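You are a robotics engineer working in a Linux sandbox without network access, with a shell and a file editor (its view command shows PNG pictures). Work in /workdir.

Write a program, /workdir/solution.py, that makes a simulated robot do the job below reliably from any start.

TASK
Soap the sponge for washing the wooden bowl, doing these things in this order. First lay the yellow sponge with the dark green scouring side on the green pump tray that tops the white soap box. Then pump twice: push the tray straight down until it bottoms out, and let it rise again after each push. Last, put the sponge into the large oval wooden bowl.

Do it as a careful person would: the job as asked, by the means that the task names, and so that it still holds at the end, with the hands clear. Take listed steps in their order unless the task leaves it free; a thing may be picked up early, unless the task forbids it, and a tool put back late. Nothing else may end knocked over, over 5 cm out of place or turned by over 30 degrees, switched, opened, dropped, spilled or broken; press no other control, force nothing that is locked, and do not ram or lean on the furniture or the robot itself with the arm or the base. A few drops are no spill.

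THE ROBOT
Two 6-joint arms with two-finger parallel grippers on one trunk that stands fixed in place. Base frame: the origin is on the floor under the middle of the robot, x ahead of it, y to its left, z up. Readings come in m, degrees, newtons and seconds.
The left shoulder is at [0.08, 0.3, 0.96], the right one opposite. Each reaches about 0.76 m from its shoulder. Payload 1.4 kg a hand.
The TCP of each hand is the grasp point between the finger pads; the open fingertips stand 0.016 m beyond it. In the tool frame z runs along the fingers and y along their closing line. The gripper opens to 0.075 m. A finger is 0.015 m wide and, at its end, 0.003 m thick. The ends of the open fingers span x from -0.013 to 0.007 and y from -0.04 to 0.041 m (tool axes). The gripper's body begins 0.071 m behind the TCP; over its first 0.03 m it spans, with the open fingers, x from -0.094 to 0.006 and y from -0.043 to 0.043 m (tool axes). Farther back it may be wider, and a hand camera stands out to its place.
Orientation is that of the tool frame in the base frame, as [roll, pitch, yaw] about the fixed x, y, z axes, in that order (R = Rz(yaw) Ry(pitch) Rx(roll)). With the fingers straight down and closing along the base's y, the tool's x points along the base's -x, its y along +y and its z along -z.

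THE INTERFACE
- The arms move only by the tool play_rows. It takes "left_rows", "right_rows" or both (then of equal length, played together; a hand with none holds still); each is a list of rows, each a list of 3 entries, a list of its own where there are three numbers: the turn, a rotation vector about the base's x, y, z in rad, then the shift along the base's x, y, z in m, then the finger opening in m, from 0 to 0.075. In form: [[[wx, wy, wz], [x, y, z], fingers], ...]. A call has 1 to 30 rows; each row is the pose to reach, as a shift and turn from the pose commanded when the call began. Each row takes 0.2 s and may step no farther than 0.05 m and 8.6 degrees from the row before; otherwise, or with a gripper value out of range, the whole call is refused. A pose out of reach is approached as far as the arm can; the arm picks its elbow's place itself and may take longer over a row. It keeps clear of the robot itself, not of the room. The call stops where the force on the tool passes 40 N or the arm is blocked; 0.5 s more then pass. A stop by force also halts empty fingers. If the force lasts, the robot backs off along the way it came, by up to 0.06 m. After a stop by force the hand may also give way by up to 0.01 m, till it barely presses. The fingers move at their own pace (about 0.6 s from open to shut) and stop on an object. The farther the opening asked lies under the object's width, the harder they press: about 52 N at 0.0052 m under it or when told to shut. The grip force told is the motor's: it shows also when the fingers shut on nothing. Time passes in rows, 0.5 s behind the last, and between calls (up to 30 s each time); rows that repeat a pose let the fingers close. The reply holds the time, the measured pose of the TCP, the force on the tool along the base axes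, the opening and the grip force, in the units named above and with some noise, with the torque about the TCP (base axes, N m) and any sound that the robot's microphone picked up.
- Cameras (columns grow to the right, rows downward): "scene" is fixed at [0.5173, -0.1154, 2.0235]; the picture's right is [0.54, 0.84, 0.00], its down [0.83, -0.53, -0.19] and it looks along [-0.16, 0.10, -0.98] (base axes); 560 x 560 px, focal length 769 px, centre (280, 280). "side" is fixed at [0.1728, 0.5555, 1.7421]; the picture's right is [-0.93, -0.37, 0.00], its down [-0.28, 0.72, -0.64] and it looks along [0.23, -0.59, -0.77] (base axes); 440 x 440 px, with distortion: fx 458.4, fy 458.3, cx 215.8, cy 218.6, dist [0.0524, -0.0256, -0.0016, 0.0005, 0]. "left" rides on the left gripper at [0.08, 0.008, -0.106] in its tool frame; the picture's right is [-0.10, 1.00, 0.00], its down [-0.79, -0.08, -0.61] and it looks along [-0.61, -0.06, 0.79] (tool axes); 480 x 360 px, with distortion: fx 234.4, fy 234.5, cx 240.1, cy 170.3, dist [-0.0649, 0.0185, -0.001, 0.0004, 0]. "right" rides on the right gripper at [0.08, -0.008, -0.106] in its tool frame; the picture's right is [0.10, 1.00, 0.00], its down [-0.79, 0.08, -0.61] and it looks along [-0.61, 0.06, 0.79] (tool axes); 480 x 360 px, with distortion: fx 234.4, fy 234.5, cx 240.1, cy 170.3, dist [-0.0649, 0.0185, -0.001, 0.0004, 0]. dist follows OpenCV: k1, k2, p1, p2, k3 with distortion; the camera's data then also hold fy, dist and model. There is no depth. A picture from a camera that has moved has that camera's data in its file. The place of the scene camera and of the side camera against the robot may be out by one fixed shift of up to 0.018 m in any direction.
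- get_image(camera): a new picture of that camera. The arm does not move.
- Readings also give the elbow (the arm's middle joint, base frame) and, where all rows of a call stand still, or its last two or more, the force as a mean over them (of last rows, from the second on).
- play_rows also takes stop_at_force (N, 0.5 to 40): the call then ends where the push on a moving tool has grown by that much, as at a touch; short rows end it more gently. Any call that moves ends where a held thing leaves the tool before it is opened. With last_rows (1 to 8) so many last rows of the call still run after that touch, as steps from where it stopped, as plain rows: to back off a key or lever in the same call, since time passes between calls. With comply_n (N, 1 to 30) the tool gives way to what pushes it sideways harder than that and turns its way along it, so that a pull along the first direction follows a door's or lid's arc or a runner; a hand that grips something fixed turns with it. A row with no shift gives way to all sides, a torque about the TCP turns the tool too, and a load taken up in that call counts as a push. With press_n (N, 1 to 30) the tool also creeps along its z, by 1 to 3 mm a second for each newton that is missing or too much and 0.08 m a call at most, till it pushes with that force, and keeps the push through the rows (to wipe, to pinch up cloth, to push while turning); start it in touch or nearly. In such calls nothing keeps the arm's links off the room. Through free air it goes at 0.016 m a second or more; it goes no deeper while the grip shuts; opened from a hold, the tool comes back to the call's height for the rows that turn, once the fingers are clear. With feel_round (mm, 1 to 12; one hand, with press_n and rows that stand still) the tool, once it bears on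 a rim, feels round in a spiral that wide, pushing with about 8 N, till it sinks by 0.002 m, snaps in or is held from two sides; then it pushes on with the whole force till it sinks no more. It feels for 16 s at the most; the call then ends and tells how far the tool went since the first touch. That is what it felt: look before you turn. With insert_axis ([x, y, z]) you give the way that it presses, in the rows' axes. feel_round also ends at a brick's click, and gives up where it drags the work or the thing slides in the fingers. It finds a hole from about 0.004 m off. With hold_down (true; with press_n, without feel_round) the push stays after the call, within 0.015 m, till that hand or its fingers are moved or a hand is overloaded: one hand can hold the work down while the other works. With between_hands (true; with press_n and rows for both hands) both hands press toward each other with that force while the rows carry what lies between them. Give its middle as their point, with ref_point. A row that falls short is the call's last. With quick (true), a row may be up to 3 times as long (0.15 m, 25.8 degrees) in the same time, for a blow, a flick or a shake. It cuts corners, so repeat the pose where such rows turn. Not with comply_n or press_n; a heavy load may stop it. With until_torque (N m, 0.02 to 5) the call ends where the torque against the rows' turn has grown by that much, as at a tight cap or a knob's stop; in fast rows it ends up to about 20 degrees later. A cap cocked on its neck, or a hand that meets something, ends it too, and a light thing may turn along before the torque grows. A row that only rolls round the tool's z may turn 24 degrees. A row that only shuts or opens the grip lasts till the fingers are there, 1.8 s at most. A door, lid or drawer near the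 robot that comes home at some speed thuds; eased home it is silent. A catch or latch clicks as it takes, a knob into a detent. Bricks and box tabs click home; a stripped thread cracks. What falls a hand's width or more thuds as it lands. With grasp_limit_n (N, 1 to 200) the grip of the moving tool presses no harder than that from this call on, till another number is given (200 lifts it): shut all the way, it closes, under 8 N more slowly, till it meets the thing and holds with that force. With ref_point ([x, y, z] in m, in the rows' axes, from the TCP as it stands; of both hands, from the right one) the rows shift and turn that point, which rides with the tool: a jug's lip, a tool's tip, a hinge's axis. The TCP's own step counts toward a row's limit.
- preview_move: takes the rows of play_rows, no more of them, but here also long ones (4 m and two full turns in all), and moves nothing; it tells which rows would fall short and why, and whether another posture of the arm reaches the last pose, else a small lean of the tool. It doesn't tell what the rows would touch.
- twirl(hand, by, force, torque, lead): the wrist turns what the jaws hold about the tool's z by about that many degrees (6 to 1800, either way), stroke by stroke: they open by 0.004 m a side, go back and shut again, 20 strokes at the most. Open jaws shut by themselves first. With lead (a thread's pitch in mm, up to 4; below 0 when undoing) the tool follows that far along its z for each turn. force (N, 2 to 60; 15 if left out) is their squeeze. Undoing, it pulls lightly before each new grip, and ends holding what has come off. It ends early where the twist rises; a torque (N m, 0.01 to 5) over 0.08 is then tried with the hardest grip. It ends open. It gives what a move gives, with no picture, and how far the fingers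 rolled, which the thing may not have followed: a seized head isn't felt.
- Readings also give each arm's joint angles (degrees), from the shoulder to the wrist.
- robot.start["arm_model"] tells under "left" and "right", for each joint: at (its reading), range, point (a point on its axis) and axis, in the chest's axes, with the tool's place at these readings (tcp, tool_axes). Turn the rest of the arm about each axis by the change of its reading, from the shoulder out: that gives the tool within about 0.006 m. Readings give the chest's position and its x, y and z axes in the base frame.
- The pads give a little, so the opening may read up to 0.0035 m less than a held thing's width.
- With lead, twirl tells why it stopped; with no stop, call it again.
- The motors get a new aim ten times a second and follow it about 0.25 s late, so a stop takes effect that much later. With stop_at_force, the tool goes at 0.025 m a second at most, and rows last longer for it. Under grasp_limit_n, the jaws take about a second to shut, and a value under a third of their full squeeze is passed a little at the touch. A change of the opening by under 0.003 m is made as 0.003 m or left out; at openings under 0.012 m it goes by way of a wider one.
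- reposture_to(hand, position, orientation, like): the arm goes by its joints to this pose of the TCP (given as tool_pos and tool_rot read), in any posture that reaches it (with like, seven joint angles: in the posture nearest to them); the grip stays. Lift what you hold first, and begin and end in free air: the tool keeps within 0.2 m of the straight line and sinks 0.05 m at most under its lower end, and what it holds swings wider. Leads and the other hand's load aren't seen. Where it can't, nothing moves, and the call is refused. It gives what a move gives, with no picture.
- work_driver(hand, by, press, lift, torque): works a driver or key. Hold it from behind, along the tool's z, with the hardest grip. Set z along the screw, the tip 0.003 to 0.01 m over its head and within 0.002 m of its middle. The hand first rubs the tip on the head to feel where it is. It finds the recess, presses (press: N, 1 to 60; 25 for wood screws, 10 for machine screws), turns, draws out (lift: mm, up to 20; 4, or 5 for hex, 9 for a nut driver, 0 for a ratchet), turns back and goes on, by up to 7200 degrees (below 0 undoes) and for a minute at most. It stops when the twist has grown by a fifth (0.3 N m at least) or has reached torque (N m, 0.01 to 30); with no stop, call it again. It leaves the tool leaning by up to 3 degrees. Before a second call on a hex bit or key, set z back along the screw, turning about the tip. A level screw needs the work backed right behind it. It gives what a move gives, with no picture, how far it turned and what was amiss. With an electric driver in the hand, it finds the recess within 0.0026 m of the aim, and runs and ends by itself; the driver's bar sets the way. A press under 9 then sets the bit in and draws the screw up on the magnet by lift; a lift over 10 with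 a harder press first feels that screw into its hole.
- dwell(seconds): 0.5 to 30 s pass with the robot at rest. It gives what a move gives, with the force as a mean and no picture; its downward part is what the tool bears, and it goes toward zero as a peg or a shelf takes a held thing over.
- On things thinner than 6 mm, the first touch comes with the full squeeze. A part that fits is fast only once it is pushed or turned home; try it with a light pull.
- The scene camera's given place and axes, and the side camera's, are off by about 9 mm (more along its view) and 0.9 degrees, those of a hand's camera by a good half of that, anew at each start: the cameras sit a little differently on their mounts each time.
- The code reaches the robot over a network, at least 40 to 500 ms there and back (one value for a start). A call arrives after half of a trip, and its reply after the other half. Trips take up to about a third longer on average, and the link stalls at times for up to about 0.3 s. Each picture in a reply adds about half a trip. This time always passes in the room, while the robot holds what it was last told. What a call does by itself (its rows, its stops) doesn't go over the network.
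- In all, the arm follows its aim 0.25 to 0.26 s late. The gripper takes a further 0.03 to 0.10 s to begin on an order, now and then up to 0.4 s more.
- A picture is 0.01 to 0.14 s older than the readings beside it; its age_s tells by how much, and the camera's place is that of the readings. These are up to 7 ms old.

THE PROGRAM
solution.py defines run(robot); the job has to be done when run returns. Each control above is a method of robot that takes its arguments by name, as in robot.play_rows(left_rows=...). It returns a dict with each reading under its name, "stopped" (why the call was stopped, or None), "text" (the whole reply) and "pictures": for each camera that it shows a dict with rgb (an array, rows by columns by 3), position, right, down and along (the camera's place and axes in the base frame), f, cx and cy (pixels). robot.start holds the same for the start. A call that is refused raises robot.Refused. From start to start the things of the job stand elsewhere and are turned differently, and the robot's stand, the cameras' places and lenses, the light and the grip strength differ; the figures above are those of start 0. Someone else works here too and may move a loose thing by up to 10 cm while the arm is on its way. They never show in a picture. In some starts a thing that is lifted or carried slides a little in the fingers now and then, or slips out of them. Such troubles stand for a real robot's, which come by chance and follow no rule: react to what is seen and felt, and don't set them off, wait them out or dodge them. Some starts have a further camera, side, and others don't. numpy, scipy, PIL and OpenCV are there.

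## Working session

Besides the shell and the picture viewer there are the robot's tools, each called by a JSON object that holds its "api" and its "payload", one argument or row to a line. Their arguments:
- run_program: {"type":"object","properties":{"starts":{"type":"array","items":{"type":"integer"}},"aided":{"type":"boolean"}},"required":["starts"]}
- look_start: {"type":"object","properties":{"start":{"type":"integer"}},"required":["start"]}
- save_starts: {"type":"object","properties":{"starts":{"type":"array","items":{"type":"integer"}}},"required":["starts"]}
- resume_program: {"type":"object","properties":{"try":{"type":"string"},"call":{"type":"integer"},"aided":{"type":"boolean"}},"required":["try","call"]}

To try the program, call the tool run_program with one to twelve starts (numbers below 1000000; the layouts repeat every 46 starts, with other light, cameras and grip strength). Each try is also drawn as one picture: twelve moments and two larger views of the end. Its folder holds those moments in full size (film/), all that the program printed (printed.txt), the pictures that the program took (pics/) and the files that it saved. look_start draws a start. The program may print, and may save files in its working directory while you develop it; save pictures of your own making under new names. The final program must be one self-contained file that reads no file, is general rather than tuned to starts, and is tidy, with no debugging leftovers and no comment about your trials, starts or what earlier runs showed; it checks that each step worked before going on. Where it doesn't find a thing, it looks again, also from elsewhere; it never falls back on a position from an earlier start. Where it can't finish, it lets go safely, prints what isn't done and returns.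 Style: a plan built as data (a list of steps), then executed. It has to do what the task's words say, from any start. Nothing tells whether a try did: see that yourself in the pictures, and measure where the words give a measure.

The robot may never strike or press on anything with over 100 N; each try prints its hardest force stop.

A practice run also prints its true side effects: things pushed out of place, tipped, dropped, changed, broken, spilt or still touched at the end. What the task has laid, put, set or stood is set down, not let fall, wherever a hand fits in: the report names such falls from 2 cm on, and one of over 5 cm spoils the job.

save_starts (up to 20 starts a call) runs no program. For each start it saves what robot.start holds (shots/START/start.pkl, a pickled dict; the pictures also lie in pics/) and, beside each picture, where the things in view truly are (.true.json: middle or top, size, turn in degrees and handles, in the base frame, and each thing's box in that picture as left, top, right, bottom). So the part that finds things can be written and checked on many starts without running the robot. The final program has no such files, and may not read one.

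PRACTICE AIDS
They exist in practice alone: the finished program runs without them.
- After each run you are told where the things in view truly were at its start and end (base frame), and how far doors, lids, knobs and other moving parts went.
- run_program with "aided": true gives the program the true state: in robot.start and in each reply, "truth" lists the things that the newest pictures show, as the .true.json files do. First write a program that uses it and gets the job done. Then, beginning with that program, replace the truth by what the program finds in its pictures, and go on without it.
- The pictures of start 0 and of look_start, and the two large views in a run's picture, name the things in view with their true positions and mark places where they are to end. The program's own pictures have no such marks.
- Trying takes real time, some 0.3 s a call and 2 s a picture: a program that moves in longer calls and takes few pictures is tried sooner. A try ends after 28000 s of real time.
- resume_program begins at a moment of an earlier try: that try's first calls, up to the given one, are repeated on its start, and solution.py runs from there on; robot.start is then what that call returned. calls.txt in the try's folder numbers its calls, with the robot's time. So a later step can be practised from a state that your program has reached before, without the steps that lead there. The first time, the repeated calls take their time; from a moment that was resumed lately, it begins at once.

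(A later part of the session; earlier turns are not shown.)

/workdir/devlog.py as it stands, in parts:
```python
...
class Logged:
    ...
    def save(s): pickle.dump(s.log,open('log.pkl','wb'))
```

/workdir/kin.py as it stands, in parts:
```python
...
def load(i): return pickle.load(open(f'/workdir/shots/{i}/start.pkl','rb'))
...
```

```bash
cd /workdir && ls && wc -l *.py && cat head.py k_kin.py k_world.py
```

```text
an1.py
bowlfit.py
cols.py
devlog.py
head.py
k_kin.py
k_move.py
k_plan.py
k_view.py
k_world.py
kin.py
lib0.py
mont.py
pics
rect.py
runs
shape.py
shots
solution.py
start0
study.py
study2.py
summ.py
tile.py
view
   17 an1.py
   27 bowlfit.py
   31 cols.py
   12 devlog.py
    9 head.py
   67 k_kin.py
  113 k_move.py
   90 k_plan.py
   78 k_view.py
  130 k_world.py
   23 kin.py
   32 lib0.py
   13 mont.py
   20 rect.py
   32 shape.py
  516 solution.py
   23 study.py
    8 study2.py
    9 summ.py
    5 tile.py
 1255 total
import functools
from dataclasses import dataclass

import cv2
import numpy as np
from scipy import ndimage
from scipy.optimize import least_squares
from scipy.spatial.transform import Rotation

# ---------------------------------------------------------------- the arms
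HANDS = ("left", "right")
SIDE = {"left": 1.0, "right": -1.0}
UP = np.array([0.0, 0.0, 1.0])
UPPER_ARM, FOREARM, WRIST_LINK = 0.264, 0.2522, 0.074
FOREARM_BEND = np.radians(13.76)
WRIST_IN_TOOL = np.array([-0.044, 0.0, -0.1663])
JOINT_LOW = np.radians([-100.0, -88.0, 16.0, -88.0, -88.0, -118.0])
JOINT_HIGH = np.radians([100.0, 118.0, 175.0, 88.0, 88.0, 118.0])


def arm_base(hand):
    return np.array([0.06, 0.3 * SIDE[hand], 0.96])


def turn(axis, angle):
    """Rotation matrices about a base axis (0, 1 or 2), for any array of angles."""
    angle = np.asarray(angle, float)
    i, j = (axis + 1) % 3, (axis + 2) % 3
    m = np.zeros(angle.shape + (3, 3))
    m[..., axis, axis] = 1.0
    m[..., i, i] = m[..., j, j] = np.cos(angle)
    m[..., j, i] = np.sin(angle)
    m[..., i, j] = -np.sin(angle)
    return m


def apply(rot, vec):
    return np.einsum("...ij,...j->...i", rot, vec)


def tool_axes(heading, tilt, roll=0.0, spin=0.0):
    """Fingers down, leaning by tilt towards heading, rolled about that heading, spun about themselves."""
    return turn(2, heading) @ turn(0, roll) @ turn(1, np.pi - np.asarray(tilt)) @ turn(2, spin)


def forward(hand, q):
    """TCP, tool axes and the points shoulder, elbow, joint 4, wrist, joint 5 motor for joint angles q."""
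    q = np.asarray(q, float)
    swing = turn(2, q[..., 0])
    shoulder = arm_base(hand) + 0.02 * swing[..., 0]
    elbow = shoulder + UPPER_ARM * (swing @ turn(1, q[..., 1]))[..., 2]
    joint4 = elbow + FOREARM * (swing @ turn(1, q[..., 1] + q[..., 2] - FOREARM_BEND))[..., 2]
    link = swing @ turn(1, q[..., 1] + q[..., 2] + q[..., 3])
    wrist = joint4 + WRIST_LINK * link[..., 2]
    rot = link @ turn(0, q[..., 4]) @ turn(2, q[..., 5])
    points = np.stack([shoulder, elbow, joint4, wrist, wrist - 0.06 * link[..., 0]], -2)
    return wrist - apply(rot, WRIST_IN_TOOL), rot, points


def inverse(hand, pos, rot):
    """Joint angles for tool poses, and their least distance from a joint's end (negative: out of reach)."""
    wrist = pos + apply(rot, WRIST_IN_TOOL) - arm_base(hand)
    swing = np.arctan2(wrist[..., 1], wrist[..., 0])
    local = turn(2, -swing) @ rot
    pitch = np.arctan2(local[..., 0, 2], local[..., 2, 2]) % (2 * np.pi)
    side = -np.arcsin(np.clip(local[..., 1, 2], -1, 1))
    spin = np.arctan2(local[..., 1, 0], local[..., 1, 1])
    out = np.hypot(wrist[..., 0], wrist[..., 1]) - 0.02 - WRIST_LINK * np.sin(pitch)
    high = wrist[..., 2] - WRIST_LINK * np.cos(pitch)
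    cosine = (out ** 2 + high ** 2 - UPPER_ARM ** 2 - FOREARM ** 2) / (2 * UPPER_ARM * FOREARM)
    bend = np.arccos(np.clip(cosine, -1, 1))
    lift = np.arctan2(out, high) - np.arctan2(FOREARM * np.sin(bend), UPPER_ARM + FOREARM * np.cos(bend))
    elbow = bend + FOREARM_BEND
    q = np.stack([swing, lift, elbow, pitch - lift - elbow, side, spin], -1)
    slack = np.minimum(q - JOINT_LOW, JOINT_HIGH - q).min(-1)
    return q, slack - np.maximum(cosine - 1, 0)
# ---------------------------------------------------------------- the things and the room
WORKTOP = 0.91
SPONGE = np.array([0.09, 0.06, 0.032])
BOX = np.array([0.13, 0.09, 0.048])
TRAY = np.array([0.116, 0.076, 0.008])
BOWL = np.array([0.34, 0.233, 0.104])
BOWL_OUTSIDE = ([0.40, 0.52, 0.70, 0.82, 0.877, 0.935, 1.0], [0.0, 0.008, 0.02, 0.035, 0.055, 0.08, 0.104])
BOWL_INSIDE = ([0.0, 0.40, 0.52, 0.67, 0.77, 0.83, 0.89, 0.95], [0.010, 0.011, 0.016, 0.028, 0.042, 0.06, 0.082, 0.104])
OPEN, PINCH, SHUT = 0.075, 0.032, 0.0


@dataclass
class Pose:
    pos: np.ndarray
    rot: np.ndarray

    @property
    def yaw(self):
        return float(np.arctan2(self.rot[1, 0], self.rot[0, 0]))

    def __matmul__(self, other):
        return Pose(self.pos + apply(self.rot, other.pos), self.rot @ other.rot)

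    def __getitem__(self, index):
        return Pose(self.pos[index], self.rot[index])

    def inverted(self):
        back = np.swapaxes(self.rot, -1, -2)
        return Pose(-apply(back, self.pos), back)

    def shifted(self, shift):
        return Pose(self.pos + shift, self.rot)

    def carry(self, points):
        """Points given in this frame, in the outer frame."""
        return self.pos[..., None, :] + points @ np.swapaxes(self.rot, -1, -2)

    def local(self, points):
        return (points - self.pos) @ self.rot


def grid(*axes):
    return [a.ravel() for a in np.meshgrid(*axes, indexing="ij")]


def box_distance(points, half):
    over = np.abs(points) - half
    return np.linalg.norm(np.maximum(over, 0), axis=-1) + np.minimum(over.max(-1), 0)


def bowl_reach(points):
    """0 in the bowl's middle, 1 at its rim."""
    return np.hypot(points[..., 0] / BOWL[0], points[..., 1] / BOWL[1]) * 2


@functools.cache
def bowl_field(cell=0.0025):
    cells = np.moveaxis(np.indices((104, 84, 80)), 0, -1) * cell
    reach = bowl_reach(cells)
    solid = (reach <= 1) & (cells[..., 2] <= np.interp(reach, *BOWL_INSIDE))
    field = np.where(solid, 0.5 - ndimage.distance_transform_edt(solid), ndimage.distance_transform_edt(~solid) - 0.5)
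    return field * cell, cell


def bowl_distance(points):
    field, cell = bowl_field()
    folded = np.concatenate([np.abs(points[..., :2]), points[..., 2:]], -1)
    return ndimage.map_coordinates(field, np.moveaxis(folded, -1, 0) / cell, order=1, mode="nearest")


def hand_balls(gap):
    """Balls (x, y, z, radius) round the hand and its camera; the radii allow for the wrist's play."""
    finger = [(-0.002, 0.002, 0.011, 0.005), (-0.003, 0.003, 0.0, 0.009), (-0.006, 0.005, -0.016, 0.013),
              (-0.009, 0.008, -0.034, 0.018), (-0.013, 0.010, -0.055, 0.024)]
    balls = [(x, side * (gap / 2 + y), z, r) for x, y, z, r in finger for side in (-1, 1)]
    balls += [(x, y, -0.088, r) for x, r in ((-0.012, 0.027), (-0.045, 0.03), (-0.078, 0.03)) for y in (-0.03, 0.03)]
    balls += [(-0.044, 0, -0.125, 0.045), (0.012, 0, -0.122, 0.018), (0.036, 0, -0.119, 0.018),
              (0.06, 0, -0.116, 0.019), (0.085, 0, -0.113, 0.032)]
    return np.array(balls)


def sponge_balls():
    x, y = grid([-0.031, 0.0, 0.031], [-0.016, 0.016])
    return np.column_stack([x, y, 0 * x, np.full(len(x), SPONGE[2] / 2)])


def arm_balls(hand, q, gap, held=None):
    """Centres and radii of balls round the whole arm, with the sponge if held gives its pose in the tool."""
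    pos, rot, joints = forward(hand, q)
    balls = hand_balls(gap)
    if held is not None:
        sponge = sponge_balls()
        balls = np.vstack([balls, np.column_stack([held.carry(sponge[:, :3]), sponge[:, 3]])])
    share = np.array([[0.5, 0.5, 0, 0, 0], [0, 1, 0, 0, 0], [0, 0.67, 0.33, 0, 0], [0, 0.33, 0.67, 0, 0],
                      [0, 0, 1, 0, 0], [0, 0, 0, 1, 0], [0, 0, 0, 0, 1]])
    centres = np.concatenate([Pose(pos, rot).carry(balls[:, :3]), share @ joints], -2)
    return centres, np.concatenate([balls[:, 3], [0.04, 0.05, 0.04, 0.04, 0.05, 0.045, 0.045]])


class Room:
    """What has been seen on the worktop. Box and bowl are posed at their foot, the sponge at its middle."""

    def __init__(self):
        self.sponge = self.box = self.bowl = None
        self.others = []

    def right_end(self):
        """Tall furniture may stand beside the worktop: only as far as the bowl lies is the room known to be free."""
        if self.bowl is None:
            return -0.3
        return min(-0.3, self.bowl.pos[1] - np.hypot(*(self.bowl.rot[1, :2] * BOWL[:2] / 2)))

    def distance(self, points, hand, with_sponge=False):
        """From points on one arm to the worktop, the things, the furniture beside and above, and the other arm."""
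        x, y, z = np.moveaxis(points, -1, 0)
        beside = np.stack([0.25 - x, y - self.right_end()], -1)
        above = np.stack([0.50 - x, 1.39 - z], -1)
        parked = np.stack([x - 0.24, y * SIDE[hand] + 0.22], -1)
        gaps = [z - WORKTOP] + [np.linalg.norm(np.maximum(v, 0), axis=-1) + np.minimum(v.max(-1), 0)
                                for v in (beside, above, parked)]
        if self.box is not None:
            gaps.append(box_distance(self.box.local(points), BOX * [0.5, 0.5, 1]))
        if self.bowl is not None:
            gaps.append(bowl_distance(self.bowl.local(points)))
        if with_sponge and self.sponge is not None:
            gaps.append(box_distance(self.sponge.local(points), SPONGE / 2))
        for middle, radius in self.others:
            flat = np.hypot(x - middle[0], y - middle[1]) - radius
            gaps.append(np.hypot(np.maximum(flat, 0), np.maximum(z - WORKTOP - BOWL[2], 0)))
        return np.min(gaps, 0)
```

```bash
cd /workdir && cat k_view.py k_plan.py k_move.py devlog.py
```

```text
# ---------------------------------------------------------------- pictures
def spin_of(vec):
    return Rotation.from_rotvec(vec).as_matrix()


class View:
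    """A picture with its camera. Pixels are 'flat' once the lens distortion is taken out."""

    def __init__(self, picture):
        self.pos = np.array(picture["position"], float)
        axes = np.array([picture["right"], picture["down"], picture["along"]], float)
        u, _, vt = np.linalg.svd(axes)
        self.axes = u @ vt
        self.focal = np.array([picture["f"], picture.get("fy", picture["f"])], float)
        self.centre = np.array([picture["cx"], picture["cy"]], float)
        self.dist = np.array(picture.get("dist", np.zeros(5)), float)
        self.rgb = cv2.GaussianBlur(np.asarray(picture["rgb"], np.float32) / 255, (0, 0), 0.8)
        self.hue, self.sat, self.val = np.moveaxis(cv2.cvtColor(self.rgb, cv2.COLOR_RGB2HSV), -1, 0)

    def project_flat(self, points):
        local = (points - self.pos) @ self.axes.T
        return local[..., :2] / np.maximum(local[..., 2:], 0.02) * self.focal + self.centre

    def project(self, points):
        x, y = np.moveaxis(np.clip((self.project_flat(points) - self.centre) / self.focal, -2, 2), -1, 0)
        k1, k2, p1, p2, k3 = self.dist
        r2 = x * x + y * y
        gain = 1 + r2 * (k1 + r2 * (k2 + r2 * k3)) if self.dist.any() else 1.0
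        bent = [x * gain + 2 * p1 * x * y + p2 * (r2 + 2 * x * x), y * gain + p1 * (r2 + 2 * y * y) + 2 * p2 * x * y]
        return np.stack(bent, -1) * self.focal + self.centre

    def flatten(self, pixels):
        matrix = np.array([[self.focal[0], 0, self.centre[0]], [0, self.focal[1], self.centre[1]], [0, 0, 1]])
        pixels = np.asarray(pixels, float).reshape(-1, 1, 2)
        return cv2.undistortPoints(pixels, matrix, self.dist, P=matrix).reshape(-1, 2)

    def on_level(self, pixels, height):
        """Where the rays through these pixels meet a level plane."""
        xy = (self.flatten(pixels) - self.centre) / self.focal
        rays = np.column_stack([xy, np.ones(len(xy))]) @ self.axes
        return self.pos + rays * ((height - self.pos[2]) / np.minimum(rays[:, 2:], -0.05))

    def sample(self, image, pixels):
        pixels = np.asarray(pixels, np.float32)
        return cv2.remap(image, pixels[..., 0], pixels[..., 1], cv2.INTER_LINEAR, borderMode=cv2.BORDER_REPLICATE)

    def silhouette(self, points):
        mask = np.zeros(self.val.shape, np.uint8)
        hull = cv2.convexHull(self.project_flat(points).astype(np.float32), returnPoints=False)[:, 0]
        ring = points[hull]
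        steps = np.linspace(0, 1, 4, endpoint=False)[:, None]
        dense = (ring[:, None] + (np.roll(ring, -1, 0) - ring)[:, None] * steps).reshape(-1, 3)
        cv2.fillPoly(mask, [np.round(self.project(dense) * 8).astype(np.int32)], 1, shift=3)
        return mask > 0


def outside_by(hull_points, pixels):
    """Signed distance of pixels from the convex hull of hull_points."""
    ring = hull_points[cv2.convexHull(hull_points.astype(np.float32), returnPoints=False)[:, 0]]
    edges = np.roll(ring, -1, 0) - ring
    normals = edges[:, ::-1] * [1, -1] / np.maximum(np.linalg.norm(edges, axis=1, keepdims=True), 1e-9)
    return (pixels @ normals.T - np.sum(ring * normals, 1)).max(1)


def outline(view, blob, hidden, most=160):
    """Flat pixels on a blob's true edge, leaving out the picture's border and what borders on hidden pixels."""
    contour = max(cv2.findContours(blob.astype(np.uint8), cv2.RETR_EXTERNAL, cv2.CHAIN_APPROX_NONE)[0], key=len)
    contour = contour[:, 0].astype(float)
    along = np.roll(contour, -4, 0) - np.roll(contour, 4, 0)
    normal = along[:, ::-1] * [-1, 1] / np.maximum(np.linalg.norm(along, axis=1, keepdims=True), 1e-9)
    steps = np.arange(-3, 3.6, 0.5)
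    colours = view.sample(view.rgb, contour[:, None] + normal[:, None] * steps[:, None])
    slope = np.linalg.norm(np.diff(colours, axis=1), axis=2) ** 3 + 1e-12
    edge = contour + normal * (slope @ (steps[:-1] + 0.25) / slope.sum(1))[:, None]
    keep = np.all((contour > 2) & (contour < np.array(blob.shape[::-1]) - 3), 1)
    keep &= view.sample(hidden.astype(np.float32), (contour + 3 * normal)[None])[0] < 0.5
    edge = edge[keep]
    return view.flatten(edge[:: max(1, len(edge) // most)]) if len(edge) else edge
# ---------------------------------------------------------------- choosing poses
HOVER = 0.06


def strain(room, hand, tool, gap, touching=False):
    """Cost of tool poses: infinite out of reach or in collision, higher near either."""
    shape = tool.pos.shape[:-1]
    q, slack = inverse(hand, tool.pos.reshape(-1, 3), tool.rot.reshape(-1, 3, 3))
    cost = np.full(len(q), np.inf)
    near = (slack > np.radians(3)) & (q[:, 2] > np.radians(28))
    centres, radii = arm_balls(hand, q[near], gap)
    free = room.distance(centres, hand) - radii
    tips, rest = free[:, :4].min(1), free[:, 4:].min(1)
    value = (np.maximum(1 - np.degrees(slack[near]) / 12, 0) ** 2 + np.maximum((50 - np.degrees(q[near, 2])) / 18, 0) ** 2
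             + 2 * np.maximum(1 - rest / 0.015, 0) ** 2)
    cost[near] = np.where((rest > 0) & (touching | (tips > 0)), value, np.inf)
    return cost.reshape(shape)


def way_out(tool, sponge_rot):
    """Direction in which the open hand leaves the sponge: up and back along its length."""
    length = sponge_rot[..., 0]
    lean = np.sum(tool.rot[..., 2] * length, -1, keepdims=True)
    way = sponge_rot[..., 2] - 0.6 * lean * length
    return way / np.linalg.norm(way, axis=-1, keepdims=True)


def grasp_set():
    """Tool poses in the sponge's frame that close across its width, with the cost of each."""
    heading, tilt, roll, back = grid([0, np.pi], np.radians(np.arange(-20, 61, 10)), np.radians([-14, -7, 0, 7, 14]),
                                     [-0.026, -0.013, 0.0, 0.013, 0.026])
    height = 0.005 + 0.03 * np.abs(np.sin(roll))
    pos = np.column_stack([-back * np.cos(heading), 0 * back, height])
    cost = (np.degrees(roll) / 9) ** 2 + (back / 0.022) ** 2 + ((np.degrees(tilt) - 20) / 45) ** 2
    return Pose(pos, tool_axes(heading, tilt, roll)), cost, np.stack([tilt, back], 1)


GRASPS, GRASP_COST, GRASP_KIND = grasp_set()


def access(room, hand, sponge, grasps=GRASPS):
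    """Cost of coming to the sponge (one pose or many) with each grasp and leaving it again."""
    sponge = Pose(sponge.pos[..., None, :], sponge.rot[..., None, :, :])
    tool = sponge @ grasps
    hover = tool.shifted(HOVER * way_out(tool, sponge.rot))
    return strain(room, hand, tool, OPEN) + 0.5 * strain(room, hand, hover, OPEN)


def tray_seats(room):
    """Poses of the sponge on the tray, with the cost of lying askew."""
    skew = np.radians([0, -12, 12, -25, 25, -45, 45, -68, 68, 90])
    skew = np.concatenate([skew, skew + np.pi])
    seat = room.box.pos + UP * (BOX[2] + SPONGE[2] / 2)
    return Pose(np.tile(seat, (len(skew), 1)), turn(2, room.box.yaw + skew)), 9 * np.abs(np.sin(skew))


def bowl_tools(room, hand, spec):
    """Tool poses from rows of (x, y, z in the bowl, heading off the arm's line, tilt, spin)."""
    pos = room.bowl.carry(spec[:, :3])
    out = pos - arm_base(hand)
    return Pose(pos, tool_axes(np.arctan2(out[:, 1], out[:, 0]) + spec[:, 3], spec[:, 4], 0.0, spec[:, 5]))


def bowl_search(room, hand, rate, rounds=5):
    """Poses that the open hand can take in the bowl, best first by their strain plus rate(poses)."""
    rng = np.random.default_rng(0)
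    span = np.array([0.15, 0.10, 0.05, 0.4, 0.7, 2.0])
    fresh = rng.uniform(-1, 1, (60000, 6)) * span + [0, 0, 0.078, 0, 0.8, 0]
    spec, cost = np.zeros((0, 6)), np.zeros(0)
    for number in range(rounds):
        fresh = fresh[bowl_reach(fresh) < 0.9]
        value = strain(room, hand, bowl_tools(room, hand, fresh), OPEN)
        fresh, value = fresh[np.isfinite(value)], value[np.isfinite(value)]
        spec, cost = np.vstack([spec, fresh]), np.append(cost, value + rate(bowl_tools(room, hand, fresh)))
        best = spec[np.argsort(cost)[:200]]
        fresh = np.repeat(best, 40, 0) + rng.normal(0, 0.12 * 0.7 ** number, (40 * len(best), 6)) * span
    order = np.argsort(cost)
    return bowl_tools(room, hand, spec[order]), cost[order]


def bowl_cost(room, tool, held):
    """Cost of letting go at these tool poses, and the height that the sponge still has to sink."""
    sponge = tool @ held
    balls = sponge_balls()
    points = room.bowl.local(sponge.carry(balls[:, :3]))
    gap = (bowl_distance(points) - balls[:, 3]).min(-1)
    middle = room.bowl.local(sponge.pos)
    sink = middle[..., 2] - SPONGE[2] / 2 - np.interp(np.minimum(bowl_reach(middle), 0.5), *BOWL_INSIDE)
    cost = 200 * np.maximum(sink - 0.005, 0) + 100 * np.maximum(gap, 0) + 1500 * np.maximum(-gap, 0)
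    return cost + 40 * np.maximum(bowl_reach(middle) - 0.6, 0), sink, gap
# ---------------------------------------------------------------- moving
def angle_between(rot_a, rot_b):
    return np.arccos(np.clip((np.sum(rot_a * rot_b, (-1, -2)) - 1) / 2, -1, 1))


def eased(count):
    """Shares of the way for so many rows, gentle at both ends."""
    t = np.arange(1, count + 1) / count
    return t - np.sin(2 * np.pi * t) / (2 * np.pi) * 0.8


def route(room, hand, start, goal, gap, held):
    """Dense joint path from start to goal: straight, or over the one or two waypoints that keep clearest."""
    rng = np.random.default_rng(0)
    t = np.linspace(0, 1, 33)[:, None]
    bumps = np.stack([np.sin(np.pi * t), np.sin(2 * np.pi * t), np.sin(np.pi * t) ** 0.5])
    spread = np.array([0.5, 0.25, 0.25])[:, None] * [0.3, 0.5, 0.5, 0.5, 0.4, 0.6]

    def paths(weights):
        return start + (goal - start) * t + np.einsum("bti,nbj->ntj", bumps[:, :, :1], weights)

    def rate(q):
        centres, radii = arm_balls(hand, q, gap, held)
        free = room.distance(centres, hand, with_sponge=held is None) - radii
        allowed = np.minimum(np.minimum(free[:, :1] + 0.25 * t, free[:, -1:] + 0.25 * (1 - t)), 0.035)
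        short = np.maximum(allowed - free, 0).max(2)
        past = np.maximum(np.maximum(JOINT_LOW + 0.03 - q, q - JOINT_HIGH + 0.03), 0)[:, 1:-1].sum((1, 2))
        straight = np.maximum(np.minimum(0.6, q[:, [0, -1], 2].min(1))[:, None] - q[..., 2], 0).sum(1)
        length = np.linalg.norm(np.diff(centres, axis=1), axis=-1).mean(2).sum(1)
        height = np.maximum(centres[:, :, 0, 2] - centres[:, [0, -1], 0, 2].max(1)[:, None], 0).mean(1)
        cost = length + 3 * height * (held is not None) + 600 * (short ** 2).sum(1) + 5 * past + straight
        return cost, (np.minimum(allowed, 0) - free).max((1, 2))

    best = np.zeros((3, 6))
    for scale in (1.0, 0.5, 0.3, 0.2, 0.12, 0.07):
        weights = best + np.concatenate([np.zeros((1, 3, 6)), rng.normal(0, scale, (90, 3, 6)) * spread])
        cost, depth = rate(paths(weights))
        best = weights[cost.argmin()]
    if depth[cost.argmin()] > 0.008:
        raise Setback(f"no clear way for the {hand} arm")
    return paths(best[None])[0]


class Setback(Exception):
    """A step did not go as planned; it may be tried again."""


class Arms:
    """The robot's controls, in terms of poses as the motors read them."""

    def __init__(self, robot):
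        self.robot = robot
        self.state = robot.start
        self.gap = {hand: OPEN for hand in HANDS}

    def tool(self, hand):
        rot = Rotation.from_euler("xyz", self.state[f"{hand}_tool_rot"], degrees=True).as_matrix()
        return Pose(np.array(self.state[f"{hand}_tool_pos"], float), rot)

    def joints(self, hand):
        tool = self.tool(hand)
        return inverse(hand, tool.pos, tool.rot)[0]

    def play(self, hand, poses, gap=None, rest=0):
        """Lead the hand through the poses, a row each; tells why it was stopped, if it was."""
        self.gap[hand] = self.gap[hand] if gap is None else gap
        origin = self.tool(hand)
        order = list(range(len(poses.pos))) + [-1] * rest
        for first in range(0, len(order), 30):
            part = poses[order[first:first + 30]]
            turns = Rotation.from_matrix(part.rot @ origin.rot.T).as_rotvec()
            rows = [[w.tolist(), (p - origin.pos).tolist(), float(self.gap[hand])] for w, p in zip(turns, part.pos)]
            self.state = self.robot.play_rows(**{f"{hand}_rows": rows})
            if self.state["stopped"]:
                return self.state["stopped"]
            origin = part[-1]
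        return None

    def line(self, hand, goal, step=0.012, gap=None, rest=0):
        now = self.tool(hand)
        shift, swing = goal.pos - now.pos, Rotation.from_matrix(goal.rot @ now.rot.T).as_rotvec()
        share = eased(int(max(np.linalg.norm(shift) / step, np.linalg.norm(swing) / 0.06)) + 1)[:, None]
        return self.play(hand, Pose(now.pos + share * shift, spin_of(share * swing) @ now.rot), gap, rest)

    def settle(self, hand, goal, within=0.002, tries=3):
        """Take up what the soft joints have left short."""
        for _ in range(tries):
            now = self.tool(hand)
            if np.linalg.norm(goal.pos - now.pos) < within and angle_between(goal.rot, now.rot) < 0.035:
                break
            stopped = self.line(hand, goal, step=0.005)
            if stopped:
                return stopped
        return None

    def follow(self, hand, path, gap=None, step=0.025):
        pos, rot, _ = forward(hand, path)
        effort = np.max([np.linalg.norm(np.diff(pos, axis=0), axis=1) / step, angle_between(rot[1:], rot[:-1]) / 0.075,
                         np.abs(np.diff(path, axis=0)).max(1) / 0.085], 0)
        done = np.append(0, np.cumsum(effort + 1e-6))
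        marks = eased(int(done[-1]) + 2) * done[-1]
        q = np.column_stack([np.interp(marks, done, joint) for joint in path.T])
        return self.play(hand, Pose(*forward(hand, q)[:2]), gap)

    def grip(self, hand, gap, rest=4):
        now = self.tool(hand)
        return self.play(hand, Pose(now.pos[None], now.rot[None]), gap, rest)

    def holding(self, hand):
        return self.state[f"{hand}_grip_force"] > 2.5 and self.state[f"{hand}_finger_gap"] > 0.015

    def picture(self, camera):
        return self.robot.get_image(camera=camera)["pictures"][camera]

import pickle
class Logged:
    def __init__(s,robot):
        s._r=robot;s.start=robot.start;s.Refused=robot.Refused;s.log=[('start',{},robot.start)]
    def __getattr__(s,name):
        f=getattr(s._r,name)
        def call(**k):
            rep=f(**k);s.log.append((name,k,rep));return rep
        return call
    def mark(s,*a): s.log.append(('mark',a,{}))
    def save(s): pickle.dump(s.log,open('log.pkl','wb'))
```

```bash
cd /workdir && sed -n '/^class Logged/,$p' solution.py; cat kin.py rect.py tile.py study.py; ls runs; ls shots/0 shots/0/pics; cat shots/0/pics/000_scene.true.json | head -c 2500
```

```text
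class Logged:
    def __init__(s,robot):
        s._r=robot;s.start=robot.start;s.Refused=robot.Refused;s.log=[('start',{},robot.start)]
    def __getattr__(s,name):
        f=getattr(s._r,name)
        def call(**k):
            rep=f(**k);s.log.append((name,k,rep));return rep
        return call
    def mark(s,*a): s.log.append(('mark',a,{}))
    def save(s): pickle.dump(s.log,open('log.pkl','wb'))
def run(robot):
    robot=Logged(robot);arms=Arms(robot);room=Room()
    try:
        for h in HANDS:
            t=arms.tool(h)
            if t.pos[2]<0.96: arms.line(h,t.shifted(UP*(0.96-t.pos[2])),step=0.02)
        for h in HANDS:
            g=Pose(np.array([0.24,0.21*SIDE[h],1.12]),tool_axes(-np.radians(25)*SIDE[h],np.radians(27)))
            q,sl=inverse(h,g.pos,g.rot)
            print(np.degrees(q).round(),arms.follow(h,route(room,h,arms.joints(h),q,OPEN,None),gap=0.0),(arms.tool(h).pos-g.pos).round(3))
        for c in robot.start['pictures']: arms.picture(c)
        for h in HANDS:
            q=np.radians([0,-45,110,83,0,0])
            print(arms.follow(h,route(room,h,arms.joints(h),q,OPEN,None),gap=OPEN),np.degrees(arms.joints(h)).round())
        for c in HANDS: arms.picture(c)
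    finally:
        robot.save()
import numpy as np, pickle, json, glob
from scipy.spatial.transform import Rotation as Rot
def load(i): return pickle.load(open(f'/workdir/shots/{i}/start.pkl','rb'))
def truth(i):
    T={}
    for f in glob.glob(f'/workdir/shots/{i}/pics/*.true.json'):
        for t in json.load(open(f))['things']: T[t['name']]=t
    return T
def rot(a,t):
    a=np.asarray(a,float);a=a/np.linalg.norm(a)
    return Rot.from_rotvec(a*t).as_matrix()
class Arm:
    def __init__(s,start,hand):
        m=start['arm_model'][hand]; k=[0,1,3,4,5,6]
        c=np.array(start['chest position'])
        s.at=np.radians(np.array(m['at'])[k]); s.rng=np.radians(np.array(m['range'])[k])
        s.P=np.array(m['point'])[k]+c; s.A=np.array(m['axis'])[k]; s.tcp=np.array(m['tcp'])+c; s.R=np.array(m['tool_axes']).T
    def fk(s,q):
        R=np.eye(3);t=np.zeros(3);P=[];A=[]
        for j in range(6):
            P.append(R@s.P[j]+t);A.append(R@s.A[j])
            r=rot(s.A[j],q[j]-s.at[j]); t=t+R@(s.P[j]-r@s.P[j]); R=R@r
        return R@s.tcp+t,R@s.R,np.array(P),np.array(A)
from kin import *
import cv2,sys
def project(cam,P):
    P=np.asarray(P,float)-cam['position'];z=P@cam['along'];x=P@cam['right']/z;y=P@cam['down']/z
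    if 'dist' in cam:
        k1,k2,p1,p2,k3=cam['dist'];r2=x*x+y*y;g=1+k1*r2+k2*r2**2+k3*r2**3
        x,y=x*g+2*p1*x*y+p2*(r2+2*x*x),y*g+p1*(r2+2*y*y)+2*p2*x*y
    return np.stack([cam['f']*x+cam['cx'],cam.get('fy',cam['f'])*y+cam['cy']],-1)
def topview(cam,z=0.91,res=0.002):
    xs=np.arange(1.1,0.2,-res);ys=np.arange(0.6,-0.7,-res)
    X,Y=np.meshgrid(xs,ys,indexing='ij');uv=project(cam,np.stack([X,Y,X*0+z],-1)).astype(np.float32)
    return cv2.remap(cam['rgb'],uv[...,0],uv[...,1],cv2.INTER_LINEAR)
if __name__=='__main__':
    ims=[]
    for i in (25,37,20,21):
        s=load(i);im=topview(s['pictures']['scene'])[:,:,::-1].copy()
        for x in np.arange(0.3,1.1,0.1): v=int((1.1-x)/0.002);cv2.line(im,(0,v),(650,v),(255,0,0),1);cv2.putText(im,'%.1f'%x,(0,v),0,0.4,(0,0,255))
        for y in np.arange(-0.6,0.6,0.1): u=int((0.6-y)/0.002);cv2.line(im,(u,0),(u,450),(255,0,0),1);cv2.putText(im,'%.1f'%y,(u,445),0,0.4,(0,0,255))
        ims.append(im)
    cv2.imwrite('view/a.png',np.vstack([np.hstack(ims[:2]),np.hstack(ims[2:])]))
import sys,cv2,numpy as np
out=sys.argv[1];n=int(sys.argv[2]);ims=[cv2.imread(f) for f in sys.argv[3:]]
ims=[cv2.resize(i,(int(i.shape[1]*360/i.shape[0]),360),interpolation=cv2.INTER_AREA) for i in ims]
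rows=[np.hstack(ims[k:k+n]) for k in range(0,len(ims),n)];W=max(r.shape[1] for r in rows)
cv2.imwrite(out,np.vstack([np.pad(r,((0,0),(0,W-r.shape[1]),(0,0))) for r in rows]))
from kin import load,truth
import time,sys
for f in ('head.py','k_kin.py','k_world.py','k_plan.py'): exec(open(f).read())
np.set_printoptions(precision=3,suppress=True,linewidth=200)
def room_of(T):
    r=Room();c=np.array(T['sponge']['corners']);e=c[1]-c[0];f=c[2]-c[1];e=e if np.linalg.norm(e[:2])>np.linalg.norm(f[:2]) else f
    r.sponge=Pose(np.array(T['sponge']['centre']),turn(2,np.arctan2(e[1],e[0])))
    t=T['washing-up soap caddy'];r.box=Pose(np.array(t['centre'][:2]+[t['foot_top_z'][0]]),turn(2,np.radians(t['yaw'])))
    t=T['wooden dough bowl'];r.bowl=Pose(np.array(t['centre'][:2]+[0.91]),turn(2,np.radians(t['yaw'])))
    return r
if __name__=='__main__':
  for i in range(46):
    r=room_of(truth(i));t0=time.time();o=f'{i:2d} '
    seats,sc=tray_seats(r)
    for h in HANDS:
        a=access(r,h,r.sponge)+GRASP_COST;b=access(r,h,seats)+sc[:,None];tot=a+b;k=np.unravel_index(tot.argmin(),tot.shape)
        o+=f'{h[0]} pick {a.min():4.1f} tray {(b+GRASP_COST).min():4.1f} both {tot.min():4.1f} | '
    tool,c=bowl_poses(r,'right');best=[]
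    for g in np.where((np.abs(GRASPS.rot[:,2,1])<1e-6)&(GRASPS.rot[:,1,1]>0))[0]:
        cc,sink,gap=bowl_cost(r,tool,GRASPS[g].inverted());cc=cc+c
        if len(cc) and np.isfinite(cc.min()):
            k=cc.argmin();q,_=inverse('right',tool.pos[k],tool.rot[k]);best.append((cc[k],np.degrees(GRASP_KIND[g,0]),GRASP_KIND[g,1]*1000,sink[k]*1000,gap[k]*1000,np.degrees(np.arccos(-tool.rot[k,2,2])),np.degrees(q[5])))
    best.sort();print(o,len(c),np.round(best[0]).astype(int) if best else None,'%.1fs'%(time.time()-t0))
004_start0
005_start0
006_start0
006_start46
007_start22
007_start34
007_start37
007_start44
shots/0:
pics
start.pkl

shots/0/pics:
000_left.json
000_left.png
000_left.true.json
000_right.json
000_right.png
000_right.true.json
000_scene.json
000_scene.png
000_scene.true.json
000_side.json
000_side.png
000_side.true.json
{"time_s": 0.0, "things": [{"name": "sponge", "centre": [0.41, -0.054, 0.926], "corners": [[0.445, -0.095, 0.913], [0.434, -0.006, 0.927], [0.375, -0.013, 0.913], [0.386, -0.102, 0.913]], "top_z": 0.942, "box": [219, 308, 295, 383]}, {"name": "washing-up soap caddy", "centre": [0.418, 0.106, 0.93], "size": [0.13, 0.09, 0.04], "yaw": -104.0, "tilt": 0, "foot_top_z": [0.91, 0.95], "box": [302, 247, 407, 334]}, {"name": "soap caddy tray", "centre": [0.418, 0.106, 0.954], "moves": "slides", "axis": [0.0, 0.0, -1.0], "now": -0.0, "shut_open": [0.0, 0.008], "box": [309, 251, 403, 326]}, {"name": "wooden dough bowl", "centre": [0.746, -0.178, 0.962], "size": [0.34, 0.233, 0.104], "yaw": -3.0, "tilt": 0, "foot_top_z": [0.91, 1.014], "box": [211, 488, 396, 560]}, {"name": "linen top drawer", "centre": [0.603, -0.106, 0.755], "handles": [[0.366, -0.106, 0.78]], "moves": "slides", "axis": [-1.0, 0.0, 0.0], "now": 0.0, "shut_open": [0.0, 0.43]}, {"name":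 "sink cupboard right door", "centre": [0.409, 0.351, 0.512], "handles": [[0.366, 0.458, 0.7]], "moves": "turns", "axis": [0.0, 0.0, 1.0], "pivot": [0.4, 0.202, 0.15], "now": 0.0, "shut_open": [0.0, 105.0]}]}
```

```bash
cd /workdir && python -c "
import pickle,numpy as np
from PIL import Image
ims=[]
for s in (22,37,44,34):
    L=pickle.load(open(f'runs/007_start{s}/log.pkl','rb'))
    row=[]
    for n,k,r in L:
        if n=='get_image':
            p=r['pictures'][k['camera']]
            row.append((k['camera'],p))
    print(s,[c for c,_ in row])
    ims.append(row)
W=Image.new('RGB',(1600,1280))
for i,row in enumerate(ims):
    x=0
    for c,p in row[:4]:
        im=Image.fromarray(np.array(p['rgb'],np.uint8)); w=int(im.width*320/im.height)
        W.paste(im.resize((w,320)),(x,i*320)); x+=w
W.save('view/look.png')
"
```

```text
22 ['scene', 'right', 'left', 'side', 'left', 'right']
37 ['scene', 'right', 'left', 'side', 'left', 'right']
44 ['scene', 'right', 'left', 'side', 'left', 'right']
34 ['scene', 'right', 'left', 'side', 'left', 'right']
```

View /workdir/view/look.png

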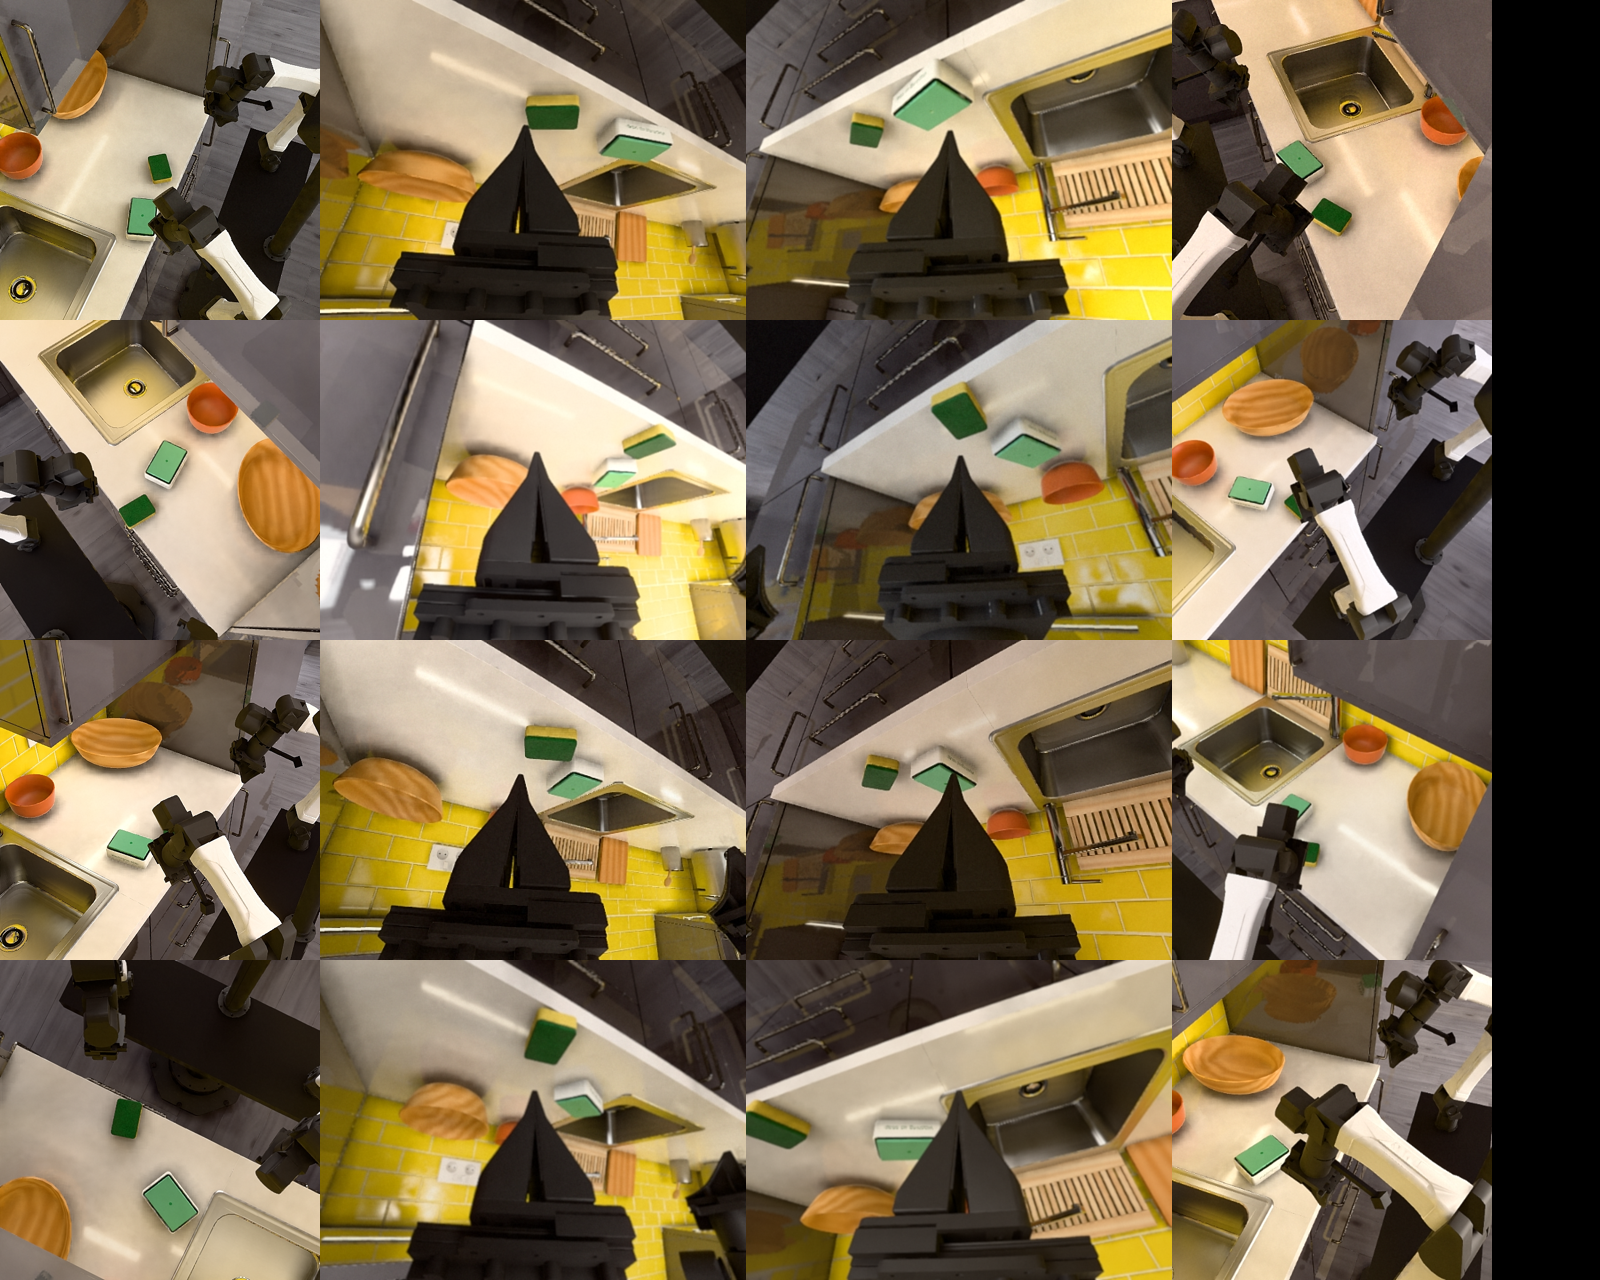

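```bash
cd /workdir && python -c "
import pickle,numpy as np
from PIL import Image
L=pickle.load(open('runs/005_start0/log.pkl','rb'))
P=[]
for i,e in enumerate(L):
    r=e[-1]
    if r.get('pictures'):
        for c,p in r['pictures'].items(): P.append((i,e[0],c,p))
print([(i,t,c) for i,t,c,p in P])
"; ls runs/005_start0 runs/005_start0/pics runs/005_start0/film
```

```text
[(0, 'start', 'scene'), (0, 'start', 'right'), (0, 'start', 'left'), (0, 'start', 'side'), (5, 'pic right ', 'right'), (7, 'pic right ', 'right'), (10, 'pic right ', 'right'), (13, 'pic right ', 'right'), (17, 'pic right ', 'right'), (26, 'pic right ', 'right'), (32, 'pic right ', 'right'), (40, 'pic right ', 'right'), (41, 'pic side ', 'side'), (51, 'pic right ', 'right')]
runs/005_start0:
calls.txt
film
film.png
log.pkl
pics
printed.txt
solution.py

runs/005_start0/film:
00_0s.png
01_6s.png
02_17s.png
03_23s.png
04_29s.png
05_41s.png
06_47s.png
07_60s.png
08_65s.png
09_72s.png
10_84s.png
11_87s.png

runs/005_start0/pics:
000_left.json
000_left.png
000_right.json
000_right.png
000_scene.json
000_scene.png
000_side.json
000_side.png
006_right.json
006_right.png
008_right.json
008_right.png
012_right.json
012_right.png
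016_right.json
016_right.png
021_right.json
021_right.png
033_right.json
033_right.png
041_right.json
041_right.png
051_right.json
051_right.png
052_side.json
052_side.png
065_right.json
065_right.png
```

```bash
cd /workdir && D=runs/005_start0/pics; python tile.py view/a.png 3 $D/008_right.png $D/016_right.png $D/021_right.png $D/033_right.png $D/041_right.png $D/051_right.png $D/052_side.png $D/065_right.png runs/005_start0/film/11_87s.png
```

```text
(no output)
```

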